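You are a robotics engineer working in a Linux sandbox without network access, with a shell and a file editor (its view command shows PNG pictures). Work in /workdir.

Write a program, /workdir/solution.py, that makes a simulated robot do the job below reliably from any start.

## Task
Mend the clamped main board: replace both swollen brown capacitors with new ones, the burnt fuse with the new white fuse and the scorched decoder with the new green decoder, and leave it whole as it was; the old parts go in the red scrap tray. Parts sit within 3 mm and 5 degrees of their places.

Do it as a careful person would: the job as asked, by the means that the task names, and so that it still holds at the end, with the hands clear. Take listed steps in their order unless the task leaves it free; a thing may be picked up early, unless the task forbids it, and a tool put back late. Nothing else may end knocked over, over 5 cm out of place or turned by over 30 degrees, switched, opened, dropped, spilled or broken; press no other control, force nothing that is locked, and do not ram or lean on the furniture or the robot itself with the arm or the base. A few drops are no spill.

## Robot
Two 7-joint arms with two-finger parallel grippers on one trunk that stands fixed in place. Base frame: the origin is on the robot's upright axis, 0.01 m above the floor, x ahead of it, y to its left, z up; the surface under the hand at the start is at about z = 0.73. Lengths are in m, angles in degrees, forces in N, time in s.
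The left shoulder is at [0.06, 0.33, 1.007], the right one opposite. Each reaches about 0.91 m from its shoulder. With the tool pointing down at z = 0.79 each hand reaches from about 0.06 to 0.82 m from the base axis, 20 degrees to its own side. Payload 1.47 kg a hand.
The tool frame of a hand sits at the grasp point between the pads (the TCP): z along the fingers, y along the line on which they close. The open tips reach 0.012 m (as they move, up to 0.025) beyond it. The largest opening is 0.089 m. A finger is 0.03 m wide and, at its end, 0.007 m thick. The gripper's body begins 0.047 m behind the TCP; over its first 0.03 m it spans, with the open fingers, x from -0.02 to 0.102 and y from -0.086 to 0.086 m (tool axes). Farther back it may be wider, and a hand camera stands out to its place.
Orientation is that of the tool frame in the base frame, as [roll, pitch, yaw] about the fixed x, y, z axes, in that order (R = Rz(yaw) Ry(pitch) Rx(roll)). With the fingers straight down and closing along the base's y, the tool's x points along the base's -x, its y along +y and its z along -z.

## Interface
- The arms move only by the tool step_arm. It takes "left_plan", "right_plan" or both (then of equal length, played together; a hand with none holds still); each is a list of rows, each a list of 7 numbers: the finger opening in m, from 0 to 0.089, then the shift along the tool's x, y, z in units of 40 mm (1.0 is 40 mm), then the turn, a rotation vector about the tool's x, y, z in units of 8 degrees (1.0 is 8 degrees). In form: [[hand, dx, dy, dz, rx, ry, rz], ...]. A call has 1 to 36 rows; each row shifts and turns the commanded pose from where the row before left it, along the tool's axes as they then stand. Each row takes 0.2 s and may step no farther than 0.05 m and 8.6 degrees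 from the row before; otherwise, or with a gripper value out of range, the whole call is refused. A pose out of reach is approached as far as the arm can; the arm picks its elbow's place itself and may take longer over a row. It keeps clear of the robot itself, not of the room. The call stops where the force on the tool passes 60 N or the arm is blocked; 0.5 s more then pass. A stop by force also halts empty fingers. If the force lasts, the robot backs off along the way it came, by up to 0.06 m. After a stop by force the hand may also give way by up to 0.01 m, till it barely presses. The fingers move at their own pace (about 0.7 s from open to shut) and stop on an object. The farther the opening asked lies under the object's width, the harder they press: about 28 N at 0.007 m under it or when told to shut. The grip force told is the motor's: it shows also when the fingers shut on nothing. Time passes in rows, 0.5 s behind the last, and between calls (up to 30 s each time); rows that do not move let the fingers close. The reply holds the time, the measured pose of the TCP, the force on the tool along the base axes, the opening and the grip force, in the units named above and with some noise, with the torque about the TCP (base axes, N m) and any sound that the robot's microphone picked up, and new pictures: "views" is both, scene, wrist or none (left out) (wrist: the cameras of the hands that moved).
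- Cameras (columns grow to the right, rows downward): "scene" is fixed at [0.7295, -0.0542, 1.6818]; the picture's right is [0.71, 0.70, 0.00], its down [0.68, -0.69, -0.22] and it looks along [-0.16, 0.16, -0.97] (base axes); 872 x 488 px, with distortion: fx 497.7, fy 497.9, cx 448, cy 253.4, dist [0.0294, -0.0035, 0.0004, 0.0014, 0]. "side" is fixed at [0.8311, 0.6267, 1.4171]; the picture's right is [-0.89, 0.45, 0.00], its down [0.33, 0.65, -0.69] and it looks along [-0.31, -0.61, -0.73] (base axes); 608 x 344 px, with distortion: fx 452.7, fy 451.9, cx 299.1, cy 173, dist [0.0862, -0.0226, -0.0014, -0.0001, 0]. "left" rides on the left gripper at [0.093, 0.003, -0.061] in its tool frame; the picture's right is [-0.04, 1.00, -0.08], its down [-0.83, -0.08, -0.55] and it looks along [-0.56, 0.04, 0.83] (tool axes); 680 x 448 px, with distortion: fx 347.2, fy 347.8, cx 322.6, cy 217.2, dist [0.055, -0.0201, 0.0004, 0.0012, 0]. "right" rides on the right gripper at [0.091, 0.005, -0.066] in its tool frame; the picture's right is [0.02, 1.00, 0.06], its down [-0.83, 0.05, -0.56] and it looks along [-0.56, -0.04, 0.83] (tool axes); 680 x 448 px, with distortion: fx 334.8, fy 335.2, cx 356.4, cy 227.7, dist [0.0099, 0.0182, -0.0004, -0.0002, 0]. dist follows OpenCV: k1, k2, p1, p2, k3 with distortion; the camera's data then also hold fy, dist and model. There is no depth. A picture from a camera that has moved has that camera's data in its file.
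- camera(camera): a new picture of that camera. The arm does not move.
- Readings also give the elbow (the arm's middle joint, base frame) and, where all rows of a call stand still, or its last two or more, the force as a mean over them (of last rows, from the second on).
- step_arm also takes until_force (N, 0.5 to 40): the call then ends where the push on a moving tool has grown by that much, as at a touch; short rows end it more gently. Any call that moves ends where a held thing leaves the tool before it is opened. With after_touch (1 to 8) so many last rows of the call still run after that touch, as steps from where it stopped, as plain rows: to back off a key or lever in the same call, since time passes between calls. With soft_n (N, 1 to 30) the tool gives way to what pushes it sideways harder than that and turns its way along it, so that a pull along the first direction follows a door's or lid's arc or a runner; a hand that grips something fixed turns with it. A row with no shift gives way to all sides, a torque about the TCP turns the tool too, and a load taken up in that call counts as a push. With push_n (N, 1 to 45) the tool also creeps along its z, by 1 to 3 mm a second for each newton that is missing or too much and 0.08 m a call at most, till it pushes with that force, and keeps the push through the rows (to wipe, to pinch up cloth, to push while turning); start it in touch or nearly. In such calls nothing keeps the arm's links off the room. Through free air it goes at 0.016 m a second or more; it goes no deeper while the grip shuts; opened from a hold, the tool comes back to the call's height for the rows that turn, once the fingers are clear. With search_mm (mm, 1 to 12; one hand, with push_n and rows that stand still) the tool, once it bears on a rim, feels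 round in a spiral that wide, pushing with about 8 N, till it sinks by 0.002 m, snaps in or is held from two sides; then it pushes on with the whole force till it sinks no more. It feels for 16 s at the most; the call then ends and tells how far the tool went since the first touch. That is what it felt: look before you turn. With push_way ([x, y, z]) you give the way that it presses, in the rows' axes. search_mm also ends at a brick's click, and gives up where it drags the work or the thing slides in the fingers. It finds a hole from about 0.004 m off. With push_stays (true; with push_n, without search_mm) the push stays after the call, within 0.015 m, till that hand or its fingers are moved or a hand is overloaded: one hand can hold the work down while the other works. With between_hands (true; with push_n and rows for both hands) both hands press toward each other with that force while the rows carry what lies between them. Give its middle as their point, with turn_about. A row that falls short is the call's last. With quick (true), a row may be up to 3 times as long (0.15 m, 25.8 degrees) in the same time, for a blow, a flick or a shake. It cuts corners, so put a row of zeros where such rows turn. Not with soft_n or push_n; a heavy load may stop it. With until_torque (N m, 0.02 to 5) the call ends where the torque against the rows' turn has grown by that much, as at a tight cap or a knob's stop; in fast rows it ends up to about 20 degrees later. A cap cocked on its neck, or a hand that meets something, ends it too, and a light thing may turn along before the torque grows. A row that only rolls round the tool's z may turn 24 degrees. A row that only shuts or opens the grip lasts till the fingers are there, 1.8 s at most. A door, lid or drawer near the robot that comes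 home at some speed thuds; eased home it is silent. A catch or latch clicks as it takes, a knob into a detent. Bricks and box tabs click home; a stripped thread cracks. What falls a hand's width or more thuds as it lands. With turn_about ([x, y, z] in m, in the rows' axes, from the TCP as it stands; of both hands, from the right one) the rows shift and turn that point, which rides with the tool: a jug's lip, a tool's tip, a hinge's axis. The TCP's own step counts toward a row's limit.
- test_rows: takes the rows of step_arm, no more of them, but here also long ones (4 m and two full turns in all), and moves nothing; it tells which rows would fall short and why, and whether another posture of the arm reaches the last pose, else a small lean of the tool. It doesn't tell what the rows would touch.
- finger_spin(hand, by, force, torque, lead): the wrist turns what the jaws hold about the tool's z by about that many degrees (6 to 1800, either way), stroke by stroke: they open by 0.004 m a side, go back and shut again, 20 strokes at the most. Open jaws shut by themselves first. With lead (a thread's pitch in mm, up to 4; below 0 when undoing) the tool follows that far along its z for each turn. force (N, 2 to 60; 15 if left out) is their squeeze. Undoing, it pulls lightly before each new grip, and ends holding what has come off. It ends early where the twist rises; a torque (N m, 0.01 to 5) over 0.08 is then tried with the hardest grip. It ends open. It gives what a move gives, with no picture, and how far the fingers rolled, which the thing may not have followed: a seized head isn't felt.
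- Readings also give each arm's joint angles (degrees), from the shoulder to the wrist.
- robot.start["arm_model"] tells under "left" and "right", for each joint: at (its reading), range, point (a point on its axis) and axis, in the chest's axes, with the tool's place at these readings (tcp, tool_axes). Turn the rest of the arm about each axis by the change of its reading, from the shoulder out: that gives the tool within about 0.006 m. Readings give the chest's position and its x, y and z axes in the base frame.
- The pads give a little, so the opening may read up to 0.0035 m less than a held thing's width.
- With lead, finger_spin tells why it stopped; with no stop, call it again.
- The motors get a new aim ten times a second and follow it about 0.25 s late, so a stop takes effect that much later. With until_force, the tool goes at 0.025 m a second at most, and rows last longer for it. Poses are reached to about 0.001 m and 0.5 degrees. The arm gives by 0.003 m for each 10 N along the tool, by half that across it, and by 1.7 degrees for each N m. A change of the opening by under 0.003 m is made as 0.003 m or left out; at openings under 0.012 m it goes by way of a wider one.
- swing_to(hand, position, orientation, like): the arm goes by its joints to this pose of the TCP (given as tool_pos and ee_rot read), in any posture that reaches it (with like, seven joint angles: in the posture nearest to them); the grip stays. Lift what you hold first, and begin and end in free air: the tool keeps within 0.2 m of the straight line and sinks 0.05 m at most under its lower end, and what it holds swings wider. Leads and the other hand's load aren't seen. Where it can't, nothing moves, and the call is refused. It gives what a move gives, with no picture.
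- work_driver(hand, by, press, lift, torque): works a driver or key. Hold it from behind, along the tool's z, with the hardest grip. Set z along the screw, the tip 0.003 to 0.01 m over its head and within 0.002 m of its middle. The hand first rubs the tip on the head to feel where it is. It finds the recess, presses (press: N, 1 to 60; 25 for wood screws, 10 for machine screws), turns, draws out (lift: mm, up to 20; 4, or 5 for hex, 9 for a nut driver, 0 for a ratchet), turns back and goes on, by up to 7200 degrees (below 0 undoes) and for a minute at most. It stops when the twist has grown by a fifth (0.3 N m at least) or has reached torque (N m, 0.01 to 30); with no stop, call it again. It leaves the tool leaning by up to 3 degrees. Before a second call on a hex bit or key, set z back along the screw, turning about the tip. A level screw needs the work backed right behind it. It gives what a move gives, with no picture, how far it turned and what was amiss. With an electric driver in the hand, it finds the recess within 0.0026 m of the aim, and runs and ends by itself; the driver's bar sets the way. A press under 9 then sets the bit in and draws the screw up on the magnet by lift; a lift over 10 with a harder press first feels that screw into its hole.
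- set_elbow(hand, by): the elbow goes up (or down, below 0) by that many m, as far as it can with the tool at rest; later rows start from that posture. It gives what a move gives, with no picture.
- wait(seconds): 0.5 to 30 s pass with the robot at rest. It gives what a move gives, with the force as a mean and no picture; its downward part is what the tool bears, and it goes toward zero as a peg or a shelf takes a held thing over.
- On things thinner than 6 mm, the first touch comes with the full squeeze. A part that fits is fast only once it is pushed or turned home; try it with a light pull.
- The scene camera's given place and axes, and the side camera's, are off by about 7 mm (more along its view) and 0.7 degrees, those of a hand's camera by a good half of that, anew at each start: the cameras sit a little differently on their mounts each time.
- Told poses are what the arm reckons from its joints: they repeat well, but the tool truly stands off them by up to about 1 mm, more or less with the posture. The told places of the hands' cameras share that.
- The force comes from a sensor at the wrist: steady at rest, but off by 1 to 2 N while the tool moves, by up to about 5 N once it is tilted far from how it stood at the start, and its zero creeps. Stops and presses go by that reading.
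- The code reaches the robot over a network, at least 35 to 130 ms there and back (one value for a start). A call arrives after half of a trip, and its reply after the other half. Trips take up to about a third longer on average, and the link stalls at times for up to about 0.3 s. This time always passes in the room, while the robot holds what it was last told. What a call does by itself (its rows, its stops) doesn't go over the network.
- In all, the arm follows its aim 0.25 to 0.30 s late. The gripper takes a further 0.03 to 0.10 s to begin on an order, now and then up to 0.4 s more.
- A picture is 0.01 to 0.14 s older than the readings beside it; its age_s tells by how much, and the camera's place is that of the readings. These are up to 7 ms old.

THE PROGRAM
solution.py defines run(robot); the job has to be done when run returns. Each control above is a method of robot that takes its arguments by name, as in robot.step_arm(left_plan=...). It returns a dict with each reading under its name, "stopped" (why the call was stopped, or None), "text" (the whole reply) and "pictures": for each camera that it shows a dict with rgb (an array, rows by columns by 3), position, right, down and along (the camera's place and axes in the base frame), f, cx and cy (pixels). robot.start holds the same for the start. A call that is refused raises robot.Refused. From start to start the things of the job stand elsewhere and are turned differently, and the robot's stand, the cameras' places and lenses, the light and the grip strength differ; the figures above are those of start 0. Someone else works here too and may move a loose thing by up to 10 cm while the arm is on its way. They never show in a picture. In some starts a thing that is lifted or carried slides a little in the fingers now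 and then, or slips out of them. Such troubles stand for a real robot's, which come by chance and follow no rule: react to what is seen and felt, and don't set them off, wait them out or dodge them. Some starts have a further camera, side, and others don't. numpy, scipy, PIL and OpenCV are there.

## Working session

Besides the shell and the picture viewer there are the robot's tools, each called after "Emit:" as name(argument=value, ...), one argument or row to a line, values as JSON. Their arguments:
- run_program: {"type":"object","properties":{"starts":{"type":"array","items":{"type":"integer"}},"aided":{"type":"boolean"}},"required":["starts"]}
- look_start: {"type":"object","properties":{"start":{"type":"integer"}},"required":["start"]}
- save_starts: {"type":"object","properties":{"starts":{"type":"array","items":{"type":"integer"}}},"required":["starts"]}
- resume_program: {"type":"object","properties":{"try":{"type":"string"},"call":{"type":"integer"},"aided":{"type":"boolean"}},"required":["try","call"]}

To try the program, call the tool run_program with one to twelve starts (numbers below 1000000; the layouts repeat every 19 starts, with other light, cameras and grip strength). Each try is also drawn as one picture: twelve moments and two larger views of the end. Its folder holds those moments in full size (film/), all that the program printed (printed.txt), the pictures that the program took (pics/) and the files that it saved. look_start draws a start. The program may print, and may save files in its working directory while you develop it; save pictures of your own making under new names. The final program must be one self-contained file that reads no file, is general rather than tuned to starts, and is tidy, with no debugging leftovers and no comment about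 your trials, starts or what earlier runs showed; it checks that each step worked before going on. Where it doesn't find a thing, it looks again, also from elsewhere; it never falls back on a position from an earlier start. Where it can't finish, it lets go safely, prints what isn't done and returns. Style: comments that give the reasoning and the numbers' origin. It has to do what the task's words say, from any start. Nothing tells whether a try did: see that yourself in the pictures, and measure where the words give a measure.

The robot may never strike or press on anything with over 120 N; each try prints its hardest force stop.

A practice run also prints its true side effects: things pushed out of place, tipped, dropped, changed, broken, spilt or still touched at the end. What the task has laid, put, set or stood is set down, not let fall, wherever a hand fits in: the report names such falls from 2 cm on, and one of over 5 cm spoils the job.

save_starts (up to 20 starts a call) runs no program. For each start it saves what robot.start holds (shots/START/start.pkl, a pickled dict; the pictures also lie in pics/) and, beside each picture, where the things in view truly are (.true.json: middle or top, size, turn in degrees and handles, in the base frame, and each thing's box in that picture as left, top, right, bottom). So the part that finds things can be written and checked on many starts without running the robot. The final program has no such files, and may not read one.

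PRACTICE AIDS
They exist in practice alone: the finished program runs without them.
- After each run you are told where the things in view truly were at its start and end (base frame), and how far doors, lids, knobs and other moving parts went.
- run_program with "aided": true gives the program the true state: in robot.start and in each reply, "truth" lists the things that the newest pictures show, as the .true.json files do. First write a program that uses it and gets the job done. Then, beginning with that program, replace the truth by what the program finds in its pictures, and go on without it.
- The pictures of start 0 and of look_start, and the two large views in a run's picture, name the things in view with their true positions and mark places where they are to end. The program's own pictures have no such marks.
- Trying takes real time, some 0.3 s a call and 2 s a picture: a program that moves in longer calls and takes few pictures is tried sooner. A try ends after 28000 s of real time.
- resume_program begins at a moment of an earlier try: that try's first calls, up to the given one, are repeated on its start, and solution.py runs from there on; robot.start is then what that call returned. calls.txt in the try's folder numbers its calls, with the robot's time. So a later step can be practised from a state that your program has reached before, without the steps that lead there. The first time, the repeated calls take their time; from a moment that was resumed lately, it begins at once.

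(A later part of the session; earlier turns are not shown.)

```bash
cd /workdir; sed -n 1,420p src/d_job.py
```

```text
# ---------------------------------------------------------------- moving about and looking

HOVER = 0.045       # clears the tallest parts on the board, which stand 37 mm high
ROOM = 0.02         # what a travelling arm keeps free round itself
DETOURS = ((0, 0), (0.03, 0.02), (0, 0.07), (0.06, 0.04), (0.02, 0.14), (0.1, 0.08), (0.16, 0.14))     # up, aside
PLAY = 0.014        # open fingers leave 7 mm on each side of a part


class OutOfSight(Failed):
    """No hand gets its camera over a place."""


class Workplace:
    """The two arms over the bench: getting about, and finding where things are."""

    def __init__(self, robot):
        self.robot, self.bench, self.heard = robot, Bench(), set()
        self.arms = [Arm(robot, name, self.heard) for name in ("left", "right")]
        self.stock = None       # a picture from before the present step, and the board's pose in it
        self.blocked = []       # poses that a hand could not get to, because its fingers met something

    def other(self, arm):
        return self.arms[arm is self.arms[0]]

    def nearest(self, point):
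        return min(self.arms, key=lambda arm: np.linalg.norm(point - arm.shoulder))

    def load_boxes(self, arm):
        return [arm.load.box(arm.at @ arm.held, self.bench.k)] if arm.load else []

    def skin(self, arm):
        """Points on a hand and on what it holds, in the tool's frame."""
        load = [arm.load.box(arm.held, self.bench.k).surface(0.008)] if arm.load else []
        return np.vstack([hand_skin(round(arm.width, 3)), *load])

    def park(self, arm):
        """Out of the cameras' way and the other arm's: in front of its shoulder, a hand's length up."""
        place = pose(pointing_down(0), (0.35, arm.side * 0.38, 0.97))
        if apart(arm.aim, place)[0] > 0.01:
            self.travel(arm, place, alone=False)

    def room(self, arm, postures):
        """How far an arm in these postures stays from the things on the bench, and from the other arm."""
        other, skin = self.other(arm), self.skin(arm)
        tools, bones = zip(*map(arm.bones, postures))
        skin, bones = np.vstack([apply(t, skin) for t in tools]), np.vstack(bones)
        low = skin[skin[:, 2] < self.bench.level(0) + 0.06]
        near = skin[np.linalg.norm(skin - apply(other.at, -0.1 * Z), axis=1) < 0.25]
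        hand, links = hand_boxes(other.at, other.width) + self.load_boxes(other), other.bones(other.joints)[1]
        return np.array([min(box.distance(low).min(initial=1) for box in self.bench.obstacles()),
                         min(*(box.distance(near).min(initial=1) for box in hand),
                             *(box.distance(bones).min() - arm.RADIUS for box in hand),
                             cdist(skin, links).min() - arm.RADIUS, cdist(bones, links).min() - 2 * arm.RADIUS)])

    def lack(self, arm, postures, wanted=ROOM):
        """By how much an arm in these postures has less room than is wanted."""
        return np.maximum(wanted - self.room(arm, postures), 0).sum()

    def exits(self, arm, t, joints):
        """The ways from a pose into free air, as (length, lack of room, poses, last posture). Each
        rises, fully or just off the work, and then goes on upward and to the arm's own side."""
        lift = max(0, self.bench.level(0) + HOVER + ROOM - apply(t, self.skin(arm))[:, 2].min())
        home = unit((arm.shoulder + 0.3 * X - t[:3, 3]) * [1, 1, 0])
        wanted = np.minimum(self.room(arm, [joints]) - 2 * MM, ROOM)
        for first, (higher, aside) in itertools.product(sorted({lift, min(lift, 0.012)}, reverse=True), DETOURS):
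            poses = [shift(first * Z) @ t, shift((lift + higher) * Z + aside * home) @ t]
            corner, last = (arm.solve(target, joints) for target in poses)
            if corner is not None and last is not None and min(corner[3], last[3]) > 35:      # elbow not straight
                yield higher + aside, self.lack(arm, [(joints + corner) / 2, *np.linspace(corner, last, 4)], wanted), poses, last

    def travel(self, arm, target, alone=True):
        """Go to a pose in free air: up, across by the joints, and down, by the shortest way that has
        room; a millimetre of room is worth 5 cm of way. Unless both hands work together, the other parks."""
        if alone:
            self.park(self.other(arm))
        here, there, joints = arm.solve(arm.aim, arm.joints), arm.solve(target, arm.joints), arm.posture(target)
        if joints is None:
            raise Failed("a place is out of the %s arm's reach" % arm.name)
        if here is None:
            here = arm.joints
        distance, angle = apart(arm.aim, target)
        if distance < 0.15 and angle < 25 and arm.at_ease(there) and not self.lack(arm, np.linspace(here, there, 6), 4 * MM):
            arm.move(target)
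            return
        ups = [*self.exits(arm, arm.aim, here), (0.5, 0, [arm.aim], here)]       # a stretched arm cannot rise
        downs = [*self.exits(arm, target, joints), (0.5, 0, [target], joints)]
        ways = sorted(((a[0] + b[0] + 50 * (a[1] + b[1]), a, b) for a in ups for b in downs), key=lambda way: way[0])
        best = (50 * 1.5 * ROOM, None, None)
        for cost, up, down in ways[:60]:
            if cost < best[0]:
                cost += 50 * self.lack(arm, np.linspace(up[3], down[3], 12)[1:-1])
                best = min(best, (cost, up, down), key=lambda way: way[0])
        _, up, down = best
        if up is None:
            raise NoWay("no way was found for the %s arm" % arm.name)
        if apart(arm.aim, up[2][-1])[0] > 4 * MM:
            arm.move(*up[2])
        arm.swing(down[2][-1], down[3])
        if apart(arm.aim, target)[0] > 0.1 * MM:
            arm.move(down[2][0], target)

    def look(self, arm=None):
        """A picture from a hand's camera, or from the scene camera. The former also tells where the
        hand has come to rest since its last readings."""
        name = arm.name if arm else "scene"
        picture = self.robot.camera(camera=name)["pictures"][name]
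        if arm:
            arm.at = View(picture).t @ inverse(arm.eye)
        hands = [box for a in self.arms for box in hand_boxes(a.at, a.width)[:-2 if a is arm else None]]
        return View(picture, hands, arm.eye_correction if arm else np.zeros(6))

    def look_at(self, arm, point, distance, yaw=0, tilt=34):
        """A picture with the point a little above its middle, clear of the fingers. At a tilt of 34
        degrees the camera looks straight down; what is too far or near for that is viewed at a slant."""
        boxes = self.bench.obstacles()
        for slant, share, farther in itertools.product((0, -10, 10, -20, 20, -30, 30), (1, 0.7, 0.4, 0), (1, 1.2)):
            attitude = pointing_down(heading(point - arm.shoulder) + yaw * share, tilt + slant)
            target = placed(attitude, apply(arm.eye, np.array([0, -0.15, 1]) * distance * farther), point)
            if hand_clear(target, arm.width, boxes, 0.045 if arm.load else 0.02) and arm.reaches(target):
                self.travel(arm, target)
                return self.look(arm)
        raise OutOfSight("a place could not be viewed")

    def watch(self, arm, point):
        """Post the other hand so that its camera sees a point below this hand from the side, where
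        this hand's own camera cannot tell near from high. If it cannot get there, one camera has to do."""
        watcher, options = self.other(arm), []
        boxes = self.bench.obstacles() + hand_boxes(arm.at, arm.width)
        busy = boxes + [box for z in (-0.02, 0.03) for box in hand_boxes(shift(z * Z) @ arm.at, arm.width + PLAY)]
        sides = unit([0.75 * Z + side * arm.at[:3, 1] for side in (-1, 1)])       # just under the hand's links
        for yaw, tilt, roll, aside, distance in itertools.product(range(-90, 91, 30), (-15, 10, 35, 60), (0, 25, -25, 45, -45),
                                                                  (0, 0.45, -0.45), (0.17, 0.2, 0.24)):
            attitude = pointing_down(heading(point - watcher.shoulder) + yaw, tilt, roll)
            t = placed(attitude, apply(watcher.eye, unit([aside, -0.25, 1]) * distance), point)
            eye = apply(t, watcher.eye[:3, 3])
            askew = np.arccos((sides @ unit(eye - point)).max())
            options.append((2 * askew + watcher.strain(t) + 8 * distance + abs(roll) / 200, t, eye))
        posts = (t for _, t, eye in sorted(options, key=lambda option: option[0])
                 if not any(box.widened(4 * MM).between(eye, point) for box in boxes if box.distance(point) > 6 * MM)
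                 and hand_clear(t, watcher.width, busy, ROOM) and watcher.reaches(t)
                 and self.room(watcher, [watcher.posture(t)])[1] > 2 * ROOM)
        for t in itertools.islice(posts, 0, 15, 3):
            with suppress(Failed):
                self.travel(watcher, t, alone=False)
                return

    def spot_board(self, view, middle, half):
        """Take the board's rough place from the biggest green rectangle in a view, if there is one.
        The grey cover and the brown capacitors tell its ends apart."""
        bench = self.bench
        points = grid(shift([*middle[:2], bench.level(0)]), half, half, 0.004)
        rgb, seen = view.ground(points)
        score, t = best_rectangles(ramp(green(rgb), 0.3, 0.6) * seen, points, np.ptp(bench.PLATE, axis=0)[:2] * bench.k,
                                   angles=range(0, 180, 3))[0]
        if score < 0.4:
            return False
        tops = np.vstack([grid(shift(seat.place + seat.old.size[2] / 2 * Z), *seat.old.size[:2] / 2, 0.003).reshape(-1, 3)
                          for seat in (*bench.capacitors, bench.cover)]) * bench.k
        if bench.board_print is None:
            bench.board = min((t, t @ turn(Z, 180)), key=lambda t: green(view.colours(view.project(apply(t, tops)))).mean())
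        else:
            bench.board = min((t, t @ turn(Z, 180)), key=lambda t: apart(t, bench.board)[1])
        return True

    def find_board(self, arm):
        """Find the board roughly and give a picture of it from above."""
        ahead = np.array([0.6, 0, self.bench.level(0)])      # the middle of what both arms reach
        for first_look in (self.look, lambda: self.look_at(arm, ahead, 0.38)):
            if self.spot_board(first_look(), ahead, 0.4):
                view = self.look_at(arm, self.bench.board[:3, 3], 0.27)
                if self.spot_board(view, self.bench.board[:3, 3], 0.2):
                    return view
        raise Failed("the main board was not found")

    def calibrate(self, arm):
        """Find how the camera truly sits on a hand, together with the board's pose and scale: the
        hand's own fingers and the board's outline must fit in pictures from all sides."""
        bench, shots = self.bench, []
        for distance, yaw, tilt, opening in ((0.21, -80, 34, 0.02), (0.2, -30, 5, 0.05), (0.21, 0, 55, OPEN),
                                             (0.2, 30, 10, 0.02), (0.21, 80, 34, OPEN)):
            arm.set_grip(opening)
            shots.append((self.look_at(arm, bench.board[:3, 3], distance, yaw, tilt), arm.at, arm.width))
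        correction = np.zeros(6)

        def corrected(view, place):
            return lambda x: view.t @ inverse(view.t @ nudge(correction + x[:6])) @ place(x)

        def board(x):
            return bench.board @ nudge([*x[6:9], 0, 0, x[9]])

        fingers = [Finger(view, width, side, corrected(view, lambda x, at=at: at))
                   for view, at, width in shots for side in (-1, 1)]
        plates = [Outline(view, bench.PLATE, green, corrected(view, lambda x: scaled(board(x), bench.k + x[10])))
                  for view, _, _ in shots]
        correction = fit(fingers, (4, 4, 6, 0.3, 0.3, 0.3), (24, 12, 6, 3, 2))[0]
        x, support = fit(plates, (*[0.001] * 6, 10, 10, 10, 3, 0.04), (40, 30, 20, 12, 6, 3, 2))
        if support < 0.4:
            raise Failed("the %s camera's pictures of the board do not agree" % arm.name)
        bench.board, bench.k = board(x), bench.k + x[10]
        x = fit(fingers + plates, (4, 4, 6, 0.5, 0.5, 0.5, 3, 3, 3, 1, 0.02), (6, 3, 2, 2))[0]
        arm.eye_correction, bench.board, bench.k = correction + x[:6], board(x), bench.k + x[10]
        for view, _, _ in shots:
            view.t = view.t @ nudge(arm.eye_correction)
        return [(view, scaled(bench.board, bench.k)) for view, _, _ in shots]

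    def overview(self, arm, x=0.07, y=0.18):
        """A wide picture of the bench, so far beyond the board and to this arm's side of it."""
        middle = self.bench.board[:3, 3] + [x, y * arm.side, 0]
        return self.look_at(arm, middle, 0.36, -heading(middle - arm.shoulder), 40)

    def find_tray(self, views):
        bench = self.bench
        points = grid(shift([*bench.board[:2, 3], bench.level(bench.MAT_TOP)]), 0.3, 0.5, 0.004)
        rgb, seen = map(np.array, zip(*(view.ground(points) for view in views)))
        size = bench.TRAY * bench.k if bench.tray is None else bench.tray_size
        score, t = best_rectangles((red(rgb) * seen).sum(0) / np.maximum(seen.sum(0), 1), points, 2 * size[:2],
                                   angles=range(0, 180, 5))[0]
        solid = Box(pose(), size * [-1, -1, 0], size).corners()
        x, support = fit([Outline(view, solid, red, lambda x: t @ nudge(x) @ np.diag([1 + x[6], 1 + x[7], 1, 1]), 0.3)
                          for view in views], (8, 8, 0.5, 0.1, 0.1, 5, 0.05, 0.05), (15, 8, 4, 3))
        if score < 0.3 or support < 0.35:
            raise Failed("the scrap tray was not found")
        bench.tray, bench.tray_size = t @ nudge(x), size * [1 + x[6], 1 + x[7], 1]

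    def look_at_tray(self, arm):
        """Bring the tray's pose up to date and give a picture of it."""
        for distance in (0.26, 0.36):
            view = self.look_at(arm, self.bench.tray[:3, 3], distance)
            view.hands += self.load_boxes(arm)
            with suppress(Failed):
                self.find_tray([view])
                return view
        raise Failed("the scrap tray was not found again")

    def find_mat(self, views):
        bench = self.bench
        points = grid(shift([*bench.board[:2, 3], bench.level(bench.MAT_TOP)]), 0.25, 0.5, 0.004)
        standing = bench.fixtures() + [Box(bench.tray, bench.tray_size * [-1, -1, 0], bench.tray_size)]
        rgb, seen = map(np.array, zip(*(view.ground(points, standing) for view in views)))
        likeness = ((cool(rgb) * seen).sum(0) + 0.007) / (seen.sum(0) + 0.01)       # what is hidden is likely mat
        _, t = best_rectangles(likeness, points, np.multiply(bench.MAT[1][:2], 2 * bench.k * MM), angles=range(50, 131, 2))[0]
        if apply(inverse(t), bench.tray[:3, 3])[0] < 0:
            t = t @ turn(Z, 180)

        def place(x):
            return scaled(t @ nudge(x), bench.k)

        edges = [Outline(view, block(*bench.MAT) * [1, 1, 0.02], cool, place, 0.5, standing) for view in views]
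        t = t @ nudge(fit(edges, (15, 8, 0.05, 0.01, 0.01, 3), (20, 10, 5, 3))[0])
        holders = [Outline(view, block(*corners), red, place, 0.5) for view in views for corners in bench.HOLDERS]
        x, support = fit(edges + holders, (3, 3, 0.05, 0.01, 0.01, 1), (4, 3, 2))
        if support < 0.3:
            raise Failed("the mat was not found")
        bench.mat = t @ nudge(x)

    def survey(self):
        """Learn the cameras' places, the board with its print, the tray and the mat."""
        bench = self.bench = Bench()
        for arm in self.arms:
            arm.eye_correction = np.zeros(6)
            self.park(arm)
        self.find_board(self.arms[0])
        sightings, overviews = [], []
        for arm in self.arms:
            sightings += self.calibrate(arm)
            overviews.append(self.overview(arm))
        bench.board[2, 3] = np.mean([t[2, 3] for _, t in sightings])
        bench.k = np.mean([t[2, 2] for _, t in sightings])
        bench.board_print = Print(sightings, 0.074, 0.044, bench.on_board())
        lid = shift(bench.cover.place + COVER.size[2] / 2 * Z)
        bench.cover_print = Print([(view, t @ lid) for view, t in sightings], *COVER.size[:2] / 2 - 2 * MM)
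        self.find_tray(overviews)
        self.find_mat(overviews)
        for view in overviews:
            self.note_loose(view, view.t[:3, 3] + 0.35 * view.t[:3, 2], 0.33, 0.0014)

    def register(self, seat, *views):
        """Bring the board's pose up to date from its print in the first view, for it creeps on the
        mat as it is worked on. The fit is best at the seat, and it takes in that arm's own error
        there. Each view's camera is then set so that it sees the board in just that pose."""
        bench, found = self.bench, []
        behind = bench.on_board() + [box for arm in self.arms for box in self.load_boxes(arm)]
        for view in views:
            rough = bench.board_print.search(view, scaled(bench.board, bench.k), 0.03, range(-10, 11, 2), behind)
            patches = Patches(view, bench.board_print, lambda x: rough @ nudge(x), seat.place, behind)
            x, support = fit([patches], (2.5, 2.5, 2, 0.5, 0.5, 2), (8, 3, 2))
            if support < 0.3:
                return False
            found.append(scaled(rough @ nudge(x), 1 / bench.k))
        foot = seat.place * [1, 1, 0] * bench.k
        bench.board = placed(turn(Z, heading(found[0][:3, 0])), foot, np.r_[apply(found[0], foot)[:2], bench.level(0)])
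        for view, t in zip(views, found):
            view.t = bench.board @ inverse(t) @ view.t
        return True

    def hover(self, arm, seat, t):
        """Go over a pose that is given in the board's frame, look where the board is now, and give
        that pose in the base frame."""
        bench = self.bench
        self.travel(arm, shift(HOVER * Z) @ bench.board @ t, alone=False)
        if not (self.register(seat, self.look(arm)) or self.register(seat, self.look_at(arm, bench.board[:3, 3], 0.22))
                or self.register(seat, self.find_board(arm))):
            raise Failed("the board's print was not recognised")
        if apart(arm.aim, shift(HOVER * Z) @ bench.board @ t)[0] > 5 * MM:
            self.travel(arm, shift(HOVER * Z) @ bench.board @ t, alone=False)
        return bench.board @ t

    def note_loose(self, view, middle, half, step):
        """Note the new parts that a view shows in a square, in place of those noted there before."""
        bench = self.bench
        found = [(kind, t) for _, kind, t in sorted(bench.spot_loose(view, middle, half, step), key=lambda f: -f[0])]

        def outdated(kind, t):
            inside = np.abs(t[:2, 3] - middle[:2]).max() < half - 0.015 and view.sees(t[None, :3, 3], bench.fixtures())[0]
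            return kind in NEW_PARTS and (inside or any(apart(t, new)[0] < 0.015 for _, new in found))

        bench.loose = found + [entry for entry in bench.loose if not outdated(*entry)]

    def take_note(self, kind, near, within):
        """Take the nearest part of a kind off the list of loose parts and give its pose, or None."""
        loose = self.bench.loose
        distance, index = min(((np.linalg.norm(t[:2, 3] - near[:2]), i) for i, (other, t) in enumerate(loose)
                               if other is kind), default=(np.inf, 0))
        return loose.pop(index)[1] if distance < within else None

    def examine(self, kind, guess, by_colour=True):
        """The exact pose of a part that seems to lie at a guessed pose, from two close-ups, or None.
        One that is known by its colour is also found if it has been moved."""
        bench, guess = self.bench, self.bench.laid_flat(kind, guess)
        place, arm = guess[:3, 3], self.nearest(guess[:3, 3])
        if arm.grip < OPEN:
            arm.set_grip(OPEN)
        views = [self.look_at(arm, place, 0.2)]
        if by_colour:
            self.note_loose(views[0], place, 0.13, 0.001)
            guess = self.take_note(kind, place, 0.12)
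            if guess is None:
                return None
        along = kind.rest_frame(guess)[:3, 0] * 0.09        # this view shows an end
        beside = min((guess[:3, 3] + along, guess[:3, 3] - along), key=lambda p: abs(np.linalg.norm(p - arm.shoulder) - 0.65))
        views.append(self.look_at(arm, beside, 0.2))
        t, support = measure_loose(kind, views, guess, bench.k, bench.fixtures())
        if support < 0.55:
            return None
        # Two pictures tell height and lean poorly, so the part is taken to lie flat if that fits as well.
        flat, flat_support = kind.refine(views, bench.laid_flat(kind, t), bench.k, bench.fixtures(),
                                         (2, 2, 0.02, 0.02, 0.02, 4))
        if flat_support > support - 0.1 and bench.has_room(kind.box(flat, bench.k)):
            t = flat
        return t @ key_turn(kind, [(view, t) for view in views], bench.k) if kind.prongs else t

    def examine_cover(self, guess):
        """The pose of the cover near a guessed one, or None. It is known by the print on its top. If
        only its outline is found, it has tumbled over: its top faces down, or aside as in the guess."""
        bench, lid, t = self.bench, shift(COVER.size[2] / 2 * Z), guess
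        for distance, within, angles in ((0.2, 0.02, range(-12, 13, 4)), (0.28, 0.11, range(0, 360, 5)),
                                         (0.2, 0.02, range(0, 360, 5))):
            t = bench.laid_flat(COVER, t)
            view = self.look_at(self.nearest(t[:3, 3]), t[:3, 3], distance)
            rough = bench.cover_print.search(view, scaled(t, bench.k) @ lid, within, angles)
            x, support = fit([Patches(view, bench.cover_print, lambda x: rough @ nudge(x))],
                             (2.5, 2.5, 0.05, 0.05, 0.05, 4), (6, 3, 2))
            if support > (0.8 if distance < 0.25 else 0.5):
                t = scaled(rough @ nudge(x) @ inverse(lid), 1 / bench.k)
                if distance < 0.25:
                    return t
        t = self.examine(COVER, guess, by_colour=False)
        return t if t is None or t[:3, 2] @ (guess[:3, 2] - 3 * Z) > 0 else t @ turn(X, 180)

    def take_stock(self):
        """Keep a picture of the board and the tray, so that a part that falls later shows as a change."""
        view = self.overview(self.nearest(self.bench.tray[:3, 3]), 0.02, 0.08)
        self.register(self.bench.fuse, view)
        self.stock = view, self.bench.board

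    def guesses(self, kind):
        """Where to look for a loose part, as (pose, whether its colour shows it there): where one
        was last seen, then where something has changed, then all over the bench."""
        bench, (left, right) = self.bench, self.arms
        new = kind in NEW_PARTS
        yield from [(t, new) for other, t in bench.loose if other is kind][:3]
        earlier = self.stock
        self.take_stock()
        view, self.stock = self.stock[0], earlier
        for t in bench.spot_fallen(kind, view, *earlier):
            yield t, new and not (bench.over_board(t[:3, 3], 0.025) or bench.in_tray(t[:3, 3]))
        for arm, x, y in ((left, 0.07, 0.18), (right, 0.07, 0.18), (left, -0.12, 0.05), (right, 0.14, -0.05)) * new:
            view = self.overview(arm, x, y)
            self.note_loose(view, view.t[:3, 3] + 0.35 * view.t[:3, 2], 0.33, 0.0014)
            yield from [(t, True) for other, t in bench.loose if other is kind][:3]

    def find(self, kind):
        """The exact pose of a loose part, which is taken off the list."""
        for guess, by_colour in self.guesses(kind):
            with suppress(OutOfSight):
                t = self.examine_cover(guess) if kind is COVER else self.examine(kind, guess, by_colour)
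                if t is not None:
                    self.take_note(kind, t[:3, 3], 0.012 if kind in NEW_PARTS else 0.15)
                    return t
            self.take_note(kind, guess[:3, 3], MM)
        raise Failed("no %s was found" % kind.name)


# ---------------------------------------------------------------- the repair

class Repair(Workplace):
    """The steps of the job."""

    def seat_grips(self, arm, seat):
        """The grips with which an arm can work at a seat, in the part's frame, the best first."""
        bench = self.bench
        seated, boxes = bench.seated(seat), bench.obstacles(0.5 * MM, but=[seat])
        for grip in sorted(seat.new.seat_grips(bench.k), key=lambda grip: grip.cost + arm.strain(seated @ grip.t)):
            if grip.on(seated).clear(boxes, PLAY) and arm.reaches(shift((HOVER + 0.02) * Z) @ seated @ grip.t):
                yield grip

    def plan_pull(self, arm, seat):
        """A grip on the seated part, and a pose in the board's frame in which the other hand's shut
```

```bash
cd /workdir; sed -n 420,880p src/d_job.py
```

```text
        """A grip on the seated part, and a pose in the board's frame in which the other hand's shut
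        fingers hold the board down. The closer they are to the part, the less it can lever the board up."""
        bench, helper = self.bench, self.other(arm)
        boxes, seated = bench.obstacles(2 * MM), bench.seated(seat)
        foot = np.multiply(bench.CLAMP[0][1][:2], MM)
        ahead = (heading(bench.board[:3, 0]) + 45) % 90 - 45
        presses = []
        for x, y, lean in itertools.product(range(-70, 71, 10), range(-36, 37, 12), (55, 45, 30)):
            spot = np.array([x, y, 0]) * MM
            lever = max(((foot + s * seat.place[:2]) / (foot + s * spot[:2])).max() for s in (-1, 1))
            t = placed(pointing_down(ahead, 0, -helper.side * lean), [0, -helper.side * 7 * MM, tip(0)],
                       apply(bench.board, spot * bench.k))
            if (t[1, 3] - seated[1, 3]) * helper.side > 0 and hand_clear(shift(MM * Z) @ t, 0, boxes):
                presses.append((2 * np.log(lever), t))
        grips = [(grip.cost + arm.strain(seated @ grip.t), grip) for grip in self.seat_grips(arm, seat)]
        for (_, grip), (_, press) in sorted(itertools.product(grips, presses), key=lambda pair: pair[0][0] + pair[1][0]):
            hand = seated @ grip.t
            if (np.linalg.norm(apply(hand, -0.12 * Z) - apply(press, -0.12 * Z)) > 0.13     # the bodies, roughly
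                    and hand_clear(hand, grip.width + PLAY, hand_boxes(press, 0), 0.01) and helper.reaches(press)):
                return grip, inverse(bench.board) @ press
        raise Failed("the hands cannot both get at the %s" % seat.old.name)

    def pull_out(self, arm, seat):
        """Pull a part straight up out of its seat, with a force that grows until it comes, while
        the other hand holds the board down."""
        bench, helper = self.bench, self.other(arm)
        grip, press = self.plan_pull(arm, seat)
        self.park(arm)
        helper.set_grip(0)
        helper.move(shift(6 * MM * Z) @ self.hover(helper, seat, press), step=0.012)
        if not helper.touch(-0.012 * Z):
            raise Failed("the board was not felt")
        for force in (12, 20):
            helper.bear(force)
        arm.set_grip(grip.width + PLAY)
        target = self.hover(arm, seat, shift(seat.place * bench.k) @ grip.t)
        arm.settle(target)
        kind, seat.holds = seat.holds, None         # if the fingers close on nothing, the seat is empty
        arm.close_on(kind, bench.seated(seat), grip.width)
        seat.holds = kind
        self.heard.clear()
        start = arm.at
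        for force in range(0, 49, 3):
            if force > 15:
                helper.press(min(1.3 * force, 50))
            arm.bear(-force)
            if "pop" in self.heard or arm.at[2, 3] > start[2, 3] + 5 * MM:
                seat.holds = None
                break
        else:
            raise Failed("the %s did not come out" % kind.name)
        arm.move(pose(start, [*start[:2, 3], arm.aim[2, 3]]), shift(HOVER * Z) @ start, step=0.008)
        helper.relax()
        self.park(helper)

    def put_down(self, arm, points, free, useful=lambda t: True):
        """Set the held part down where a level map has most room for it and the fingers, turned so
        that its pose is useful. Gives that pose."""
        bench, kind = self.bench, arm.load
        step, boxes = np.linalg.norm(points[0, 1] - points[0, 0]), bench.obstacles(2 * MM)
        axes = unit([points[0, 1] - points[0, 0], points[1, 0] - points[0, 0]])
        room = np.float32(ndimage.distance_transform_edt(np.pad(free, 1)) - ndimage.distance_transform_edt(~np.pad(free, 1)))[1:-1, 1:-1] * step
        part = kind.box(arm.held, bench.k).surface(step)
        shape = np.vstack([part, hand_skin(round(arm.width + PLAY, 3))]) - arm.held[:3, 3]
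        options = []
        for spin in range(-180, 180, 20):
            attitude = turn(Z, spin) @ pose(arm.level)
            around = apply(attitude, shape)
            lowest = min(around[len(part):, 2].min(), apply(attitude @ pose(arm.held), kind.solid * bench.k)[:, 2].min())
            cells = np.int32(np.round(around[around[:, 2] < lowest + 0.025] @ axes.T / step))
            size = np.abs(cells).max()
            footprint = np.zeros((2 * size + 1,) * 2, np.uint8)
            footprint[cells[:, 1] + size, cells[:, 0] + size] = 1
            merit = (np.minimum(cv2.erode(room, footprint), 0.03)
                     - 0.03 * np.linalg.norm(points - points.mean((0, 1)), axis=-1))
            for index in np.argsort(-merit, axis=None)[:60:10]:
                t = placed(attitude, arm.held[:3, 3], points.reshape(-1, 3)[index] - lowest * Z)
                options.append((merit.flat[index] - 0.008 * (arm.strain(t) + abs(spin) / 180), t))
        possible = (t for _, t in sorted(options, key=lambda option: -option[0])
                    if hand_clear(shift(2 * MM * Z) @ t, arm.width + PLAY, boxes) and arm.reaches(t)
                    and arm.reaches(shift(HOVER * Z) @ t))
        best = next(possible, None)
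        if best is None:
            raise Failed("there is no room to put the %s down" % kind.name)
        t = next((t for t in itertools.chain([best], possible) if useful(t @ arm.held)), best)
        self.travel(arm, shift(HOVER * Z) @ t)
        arm.tare = arm.force
        if not arm.move(shift(8 * MM * Z) @ t, until_force=3) and not arm.touch(-0.02 * Z):
            raise Failed("no ground was felt under the %s" % kind.name)
        if arm.at[2, 3] > t[2, 3] + 0.018:
            raise Failed("something lies in the way of the %s" % kind.name)
        arm.bear(0.5)
        t = arm.at @ arm.held
        bench.loose.insert(0, (kind, t))
        for opening in arm.width + np.array([0.3, 1]) * PLAY:       # a round part comes to rest between the fingers
            arm.set_grip(opening)
        arm.move_by(HOVER * Z, step=0.015)
        return t

    def scrap(self, arm):
        """Lay the held part on a free piece of the tray's floor, and see that the tray was still there."""
        bench, kind = self.bench, arm.load
        view = self.look_at_tray(arm)
        points = grid(bench.tray @ shift(3 * MM * Z), *bench.tray_size[:2] - 6 * MM, 0.003)
        rgb, seen = view.ground(points)
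        free = ndimage.binary_closing(np.pad(resembles(rgb, rgb[seen]) & seen, 2, "edge"))[2:-2, 2:-2]
        t = self.put_down(arm, points, free)
        self.look_at_tray(arm)
        if not bench.in_tray(t[:3, 3]):
            raise Failed("the %s has missed the tray" % kind.name)
        self.take_note(kind, t[:3, 3], 0.012)

    def set_aside(self, arm, sideways=0.0, useful=lambda t: True):
        """Lay the held part on the bare table in front of the mat, where both arms reach easily."""
        bench, kind = self.bench, arm.load
        line = np.linspace((0.35, sideways, bench.level(bench.TABLE_TOP)), (0.48, sideways, bench.level(bench.TABLE_TOP)), 14)
        middle = line[np.abs(bench.off_mat(line) - 0.07).argmin()]
        view = self.look_at(arm, middle, 0.28)
        view.hands += self.load_boxes(arm)
        points = grid(shift(middle), 0.08, 0.14, 0.004)
        free = ndimage.binary_closing(bench.bare(view, points)[1]) & (bench.off_mat(points) > 0)
        if kind.flatness(arm.level @ arm.held) < 0.7:       # it is leant over, to settle on another face
            arm.level = max(leans(arm.level), key=lambda t: kind.flatness(t @ arm.held))
        self.put_down(arm, points, free, useful)

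    def choose_grip(self, options, last_resort=False):
        """The cheapest (arm, grip) that is free and within reach and has not failed before, and the
        fingers' play; or None. In a tight place, less play and a smaller margin have to do."""
        options = sorted(options, key=lambda option: option[1].cost + option[0].strain(option[1].t))
        for margin, play in ((3 * MM, PLAY), (2 * MM, 8 * MM), (0.5 * MM, 5 * MM))[:2 + last_resort]:
            boxes = self.bench.obstacles(margin)
            for arm, grip in options:
                if (grip.clear(boxes, play) and arm.reaches(grip.t) and arm.reaches(shift(HOVER * Z) @ grip.t)
                        and not any(np.less(apart(grip.t, t), (3 * MM, 8)).all() for t in self.blocked)):
                    return arm, grip, play
        return None

    def pick_up(self, kind, t, arm, grip, play):
        """Lift a loose part from pose t. The fingers feel their way down, for it may have been moved."""
        bench = self.bench
        bench.loose.insert(0, (kind, t))
        up = unit(Z - grip.t[:3, 1] * grip.t[2, 1])         # in the plane of the pads
        arm.set_grip(grip.width + play)
        self.travel(arm, shift(HOVER * up) @ grip.t)
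        now, support = kind.refine([self.look(arm)], t, bench.k, bench.fixtures(), (0.7, 0.7, 0.7, 0.1, 0.1, 2))
        if support > 0.4:
            grip, t = grip.on(now @ inverse(t)), now
        above = kind.footprint[2] * bench.k + 4 * MM
        arm.settle(shift(above * up) @ grip.t)
        # So thin a part as a fuse needs the tips right on the ground, so for that they feel for it.
        if arm.touch(-up * (above + 2 * MM * isinstance(kind, Fuse))):
            short = (arm.at[:3, 3] - grip.t[:3, 3]) @ up
            arm.bear(0)
            arm.move_by(up * max(tip(grip.width) - tip(arm.grip) + 0.5 * MM, 0))
            if short > 2.5 * MM:
                self.blocked.append(grip.t)
                raise Failed("the fingers met something beside the %s" % kind.name)
        arm.close_on(kind, t, grip.width)
        bench.loose.pop(0)
        arm.move_by(HOVER * Z, step=0.01)

    def fetch(self, kind, t, ready):
        """Pick up a loose part from pose t with a grip that ready(pose) chooses, and give that arm. A
        part that lies too far, too close to something or the wrong way round is first laid out."""
        for _ in range(3):
            choice = ready(t)
            if choice:
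                self.pick_up(kind, t, *choice)
                return choice[0]
            for skews in ((0,), (-12, 12), (-25, 25)):
                choice = self.choose_grip(itertools.product(self.arms, kind.any_grips(t, self.bench.k, skews)), True)
                if choice:
                    break
            else:
                break
            self.pick_up(kind, t, *choice)
            self.set_aside(choice[0], 0.05 * choice[0].side, lambda t: kind.flatness(t) < 0.98 or ready(t, 0.6))
            t = self.find(kind)
        self.bench.loose.append((kind, t))
        raise Failed("the %s cannot be gripped where it lies" % kind.name)

    def fetch_new(self, seat):
        """Pick up the part for a seat, in a grip from which it can be fitted, and give that arm."""
        bench, kind = self.bench, seat.new
        fitters = {arm: list(itertools.islice(self.seat_grips(arm, seat), 4)) for arm in self.arms}
        if not any(fitters.values()):
            raise Failed("no hand can get at the seat of the %s" % kind.name)

        def ready(t, most_strain=2.0):
            if kind.flatness(t) < 0.7:
                return None
            if kind is COVER:
                options = [(arm, grip.on(t)) for arm in self.arms for grip in fitters[arm]]
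            else:
                options = [(arm, grip) for arm in self.arms for grip in kind.ready_grips(t, bench.k)
                           if fitters[self.other(arm) if kind.prongs else arm]]
            for arm, grip in options:
                fitter = self.other(arm) if kind.prongs else arm
                grip.cost += fitters[fitter][0].cost + fitter.strain(bench.seated(seat) @ fitters[fitter][0].t)
            return self.choose_grip((arm, grip) for arm, grip in options if arm.strain(grip.t) < most_strain)

        arm = self.fetch(kind, self.find(kind), ready)
        return self.hand_over(arm, seat) if kind.prongs else arm

    def measure_held(self, arm, views, slack, keyed=True, also=()):
        """Find how a part sits in a hand; the pads leave it free mainly in their plane. Edges are
        sought near by only, for the socket below has stronger ones; while the fit is poor, other
        guesses are tried. The first view is the hand's own, and the other arm's may disagree by the
        slack in mm. Gives the part's pose as each view has it, or None."""
        kind, k, fits = arm.load, self.bench.k, []
        slides = [moved(arm.held, (x, 0, z, 0, pivot, 0)) for x, z, pivot in (
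            (0, -3, 0), (0, 3, 0), (3, 0, 0), (-3, 0, 0), (0, 0, 14), (0, 0, -14), (0, -7, 0), (4, -4, 0), (0, 7, 0))]
        guesses = (arm.held, *(inverse(arm.at) @ t for t in also), *slides)
        for held, first_reaches in itertools.product(guesses, ((5, 4), (12, 8, 5))):
            places = [lambda x, other=other: shift(x[6:] * MM * other) @ arm.at @ moved(held, x) for other in (0, 1)]
            outlines = [outline for view, place in zip(views, places)
                        for outline in kind.outlines(view, place, k) + keyed * kind.marks(view, place, arm.at @ held, k)]
            x, support = fit(outlines, (2, 0.3, 2, 2, 4, 1.5, slack, slack, slack), (*first_reaches, 3, 2, 2))
            distance, angle = apart(arm.held, moved(held, x))       # the farther it must have slid, the less likely
            fits.append((support - min(0.015 * distance / MM + 0.008 * angle, 0.15), [place(x) for place in places]))
            if fits[-1][0] > 0.87:
                break
        support, poses = max(fits, key=lambda found: found[0])
        if support < 0.4:
            return None
        arm.held = inverse(arm.at) @ poses[0]
        return poses

    def measure_offered(self, giver, views):
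        """Find how the part sits in the hand that offers it, and which way round. The taker's view,
        if there is one yet, shows its top, which leaves only quarter turns to choose from. Gives the
        pose as the taker sees it."""
        kind, k, top_seen = giver.load, self.bench.k, len(views) > 1
        poses = self.measure_held(giver, views, 1, top_seen)
        if poses is None:
            raise Failed("the %s does not sit in the fingers as it should" % kind.name)
        rolled = kind.roll(views[1], poses[1], k) if top_seen else pose()
        sightings = [(view, t @ rolled) for view, t in zip(views, poses)]
        turned = rolled @ key_turn(kind, sightings, k, 90 if top_seen else 10)
        giver.held = giver.held @ turned
        return poses[-1] @ turned

    def meeting_pose(self, giver):
        """Where a hand offers a part: low over the bare table, leaning so that the hands form a V."""
        return pose(pointing_down(90 * giver.side, -45), (0.43, 0, self.bench.level(0) + 0.09))

    def hand_over(self, giver, seat):
        """The other hand takes the part by its top, in a grip that suits the seat."""
        taker, kind = self.other(giver), giver.load
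        self.travel(giver, self.meeting_pose(giver))
        part = self.measure_offered(giver, [self.look(giver)])
        boxes = [box.widened(MM) for box in hand_boxes(giver.at, giver.width)]

        def deepest(grip):
            """The grip, drawn back as far as the giver's fingers make necessary, or None."""
            drawn_back = (grip.on(part @ shift(back * MM * Z)) for back in range(6))
            return next((grip for grip in drawn_back if grip.clear(boxes, PLAY)), None)

        def before(grip):
            return part @ shift(0.05 * Z) @ grip.t

        def best_grip():
            for grip in self.seat_grips(taker, seat):
                if (deepest(grip) and taker.reaches(before(grip))
                        and taker.at_ease(taker.solve(deepest(grip).t, taker.posture(before(grip))))):
                    return grip
            raise Failed("the %s cannot be handed over as it is held" % kind.name)

        grip = best_grip()
        taker.set_grip(grip.width + PLAY)
        self.travel(taker, before(grip), alone=False)
        part = self.measure_offered(giver, [self.look(giver), self.look(taker)])
        grip = best_grip()
        if apart(taker.aim, before(grip))[1] > 20:      # the part is rolled otherwise than it first seemed
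            self.travel(taker, before(grip), alone=False)
        grip = deepest(grip)
        taker.move(shift(0.02 * part[:3, 2]) @ grip.t)
        try:
            if taker.move(shift(2 * MM * part[:3, 2]) @ grip.t, until_force=4):
                raise Failed("the fingers bumped into the %s" % kind.name)
            taker.settle(taker.aim)         # pads that close off its middle would cant it
            taker.move(grip.t)
            taker.close_on(kind, part, grip.width)
            giver.set_grip(OPEN)
        finally:
            taker.move(taker.aim @ shift(-0.05 * Z))
        return taker

    def sight(self, arm, seat):
        """Measure the held part against the board in both hands' cameras. Each picture shows both,
        so the errors of the arms and cameras drop out, and a slide in the fingers is noticed. The
        seat may also have set the part upright."""
        views = [self.look(arm), self.look(self.other(arm))]
        for count in (2, 1):
            if self.register(seat, *views[:count]):
                t, seated = arm.at @ arm.held, self.bench.seated(seat)
                upright = [frame(Z, t[:3, 1], seated[:3, 3] + height * MM * Z) for height in (3, 7)]
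                poses = self.measure_held(arm, views[:count], 0.1, also=upright * int(t[2, 3] < seated[2, 3] + 9 * MM))
                if poses:
                    arm.held = arm.held @ arm.load.roll(views[0], poses[0], self.bench.k)
                return

    def set_in(self, arm, seat):
        """Bring the held part down into its seat and press, until it snaps home or starts to slide in
        the fingers. The mouths guide it from 1.2 mm off. If it has not entered, it is lifted, measured
        anew and tried again."""
        bench, kind = self.bench, seat.new
        places = [shift(seat.place * bench.k) @ turn(Z, yaw) for yaw in ((0, 180) if kind is FUSE else (0,))]
        foot, entry = kind.solid[:, 2].min() * bench.k * Z, kind.entry * bench.k * MM

        def hand(place):
            return bench.board @ place @ inverse(arm.held)

        def offset():
            return inverse(bench.board @ place) @ arm.at @ arm.held

        def entered():
            off = offset()
            return off[2, 3] < entry and np.linalg.norm(apply(off, foot)[:2]) < 1.3 * MM and apart(off, pose())[1] < 8

        place = min(places, key=lambda place: arm.strain(hand(place)) - 9 * arm.reaches(hand(place)))
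        self.park(self.other(arm))
        self.hover(arm, seat, place @ inverse(arm.held))
        arm.settle(shift(0.015 * Z) @ hand(place))
        self.other(arm).set_grip(OPEN)
        self.watch(arm, apply(arm.at @ arm.held, foot))
        for _ in range(3):
            self.sight(arm, seat)
            arm.settle(shift(0.01 * Z) @ hand(place))
            self.heard.clear()
            if arm.touch(-0.013 * Z):
                arm.push_in(hand(place)[:3, 3], arm.PLAIN_FORCE - 2, MM, entry)
                if "snap" in self.heard:
                    return
                self.sight(arm, seat)
                if entered():
                    if kind.prongs:     # it snaps home only upright
                        arm.move(shift(offset()[2, 3] * Z) @ hand(place), loaded=True)
                    return
            arm.move_by(0.013 * Z, step=0.004)
        raise Failed("the %s did not go in" % kind.name)

    def press_home(self, arm, seat):
        """Press on the top of a part that stands in its seat, with the shut fingers: flat, or if the
        hand leans, with their lower corner."""
        bench, kind = self.bench, seat.new
        tilt = 10 * round(np.degrees(np.arcsin(arm.aim[2, 0])) / 10)
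        top = placed(pointing_down(heading(arm.aim[:3, 0]), tilt), lowest_point(0, tilt),
                     apply(bench.seated(seat), kind.size[2] * bench.k / 2 * Z))
        arm.set_grip(0)
        arm.settle(shift(0.011 * Z) @ top)
        if not arm.touch(-0.015 * Z):
            seat.holds = None
            raise Slipped(kind, top)
        arm.push_in(top[:3, 3], 44, 4 * MM)       # a push fit takes up to 42 N
        arm.move(shift(0.03 * Z) @ top, step=0.012)

    def fit_new(self, seat):
        """Put the new part into a seat. One that stands in it but would not snap home is taken out again."""
        if seat.holds:
            arm = self.nearest(self.bench.seated(seat)[:3, 3])
            self.pull_out(arm, seat)
        else:
            arm = self.fetch_new(seat)
        self.heard.clear()
        try:
            self.set_in(arm, seat)
        except Failed as trouble:
            in_mouth = isinstance(trouble, Slipped) and apart(trouble.t, self.bench.seated(seat))[0] < 0.012
            if not in_mouth and "snap" not in self.heard:
                raise
        seat.holds = seat.new
        arm.set_grip(arm.width + PLAY)
        arm.move_by(0.03 * Z, step=0.012)
        if "snap" not in self.heard:
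            self.press_home(arm, seat)
        if "snap" not in self.heard:
            raise Failed("the %s did not snap home" % seat.new.name)

    def remove(self, seat):
        """Take the old part out of a seat, or up from where it has fallen, and lay it in the tray."""
        bench, kind = self.bench, seat.old
        arm = self.nearest(bench.tray[:3, 3])
        if seat.holds:
            self.pull_out(arm, seat)
        else:
            t = self.find(kind)
            if bench.in_tray(t[:3, 3]):
                return
            self.fetch(kind, t, lambda t, *_: self.choose_grip((arm, grip) for grip in kind.any_grips(t, bench.k)))
        self.scrap(arm)

    def uncover(self, seat):
        """Take the cover off and stand it on the table. One that has fallen is picked up and stood there, too."""
        arm = self.nearest(self.bench.seated(seat)[:3, 3])
        if seat.holds:
            self.pull_out(arm, seat)
        else:
            arm = self.fetch_new(seat)
        self.set_aside(arm, 0.17 * arm.side)

    def let_go(self):
        """Take the hands out of the work, lay down what they hold, and park them."""
        bench = self.bench
        for arm in sorted(self.arms, key=lambda arm: not arm.load):
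            with suppress(Failed):
                if arm.load and any(seat.holds is arm.load and apart(arm.at @ arm.held, bench.seated(seat))[0] < 0.01
                                    for seat in bench.seats):       # the part is still fast in its seat
                    arm.relax()
                    arm.set_grip(arm.width + PLAY)
                if arm.at[2, 3] < bench.level(0) + 0.06:
                    arm.move_by(0.02 * Z, step=0.005, loaded=True)
                    arm.aim = arm.at
        for arm in sorted(self.arms, key=lambda arm: bool(arm.load)) * 2:
            with suppress(Failed):
                if arm.load:
                    self.set_aside(arm, 0.05 * arm.side)
                self.park(arm)

    def attempt(self, step, *arguments):
        """Try a step up to five times, clearing up after each mishap. True if it worked."""
        for _ in range(5):
            try:
                step(*arguments)
                return True
            except (Failed, ValueError, np.linalg.LinAlgError) as trouble:       # the last two: nothing in a picture
                print("Trouble:", trouble)
                self.let_go()
        return False

    def mend(self):
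        """Do the steps in the task's order, each only if those it rests on are done. Gives what is not done."""
        if not self.attempt(self.survey):
            return ["everything: the bench could not be made out"]
        bench, undone = self.bench, []

        def do(step, seat, what, possible=True):
            if not (possible and self.attempt(self.take_stock) and self.attempt(step, seat)):
                undone.append(what)

        def replace(seats, possible=True):
            for seat in seats:
                do(self.remove, seat, "scrapping the " + seat.old.name, possible)
            for seat in seats:
                do(self.fit_new, seat, "fitting the " + seat.new.name, not seat.holds)

        replace(bench.capacitors)
        replace([bench.fuse])
        do(self.uncover, bench.cover, "setting the shield cover aside")
        uncovered = not bench.cover.holds
        replace([bench.decoder], uncovered)
        if uncovered:
            do(self.fit_new, bench.cover, "putting the shield cover back")
        return undone


def run(robot):
    repair = Repair(robot)
    undone = repair.mend()
    repair.let_go()
    print("Not done: " + "; ".join(undone) if undone else "The board is mended.")
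```

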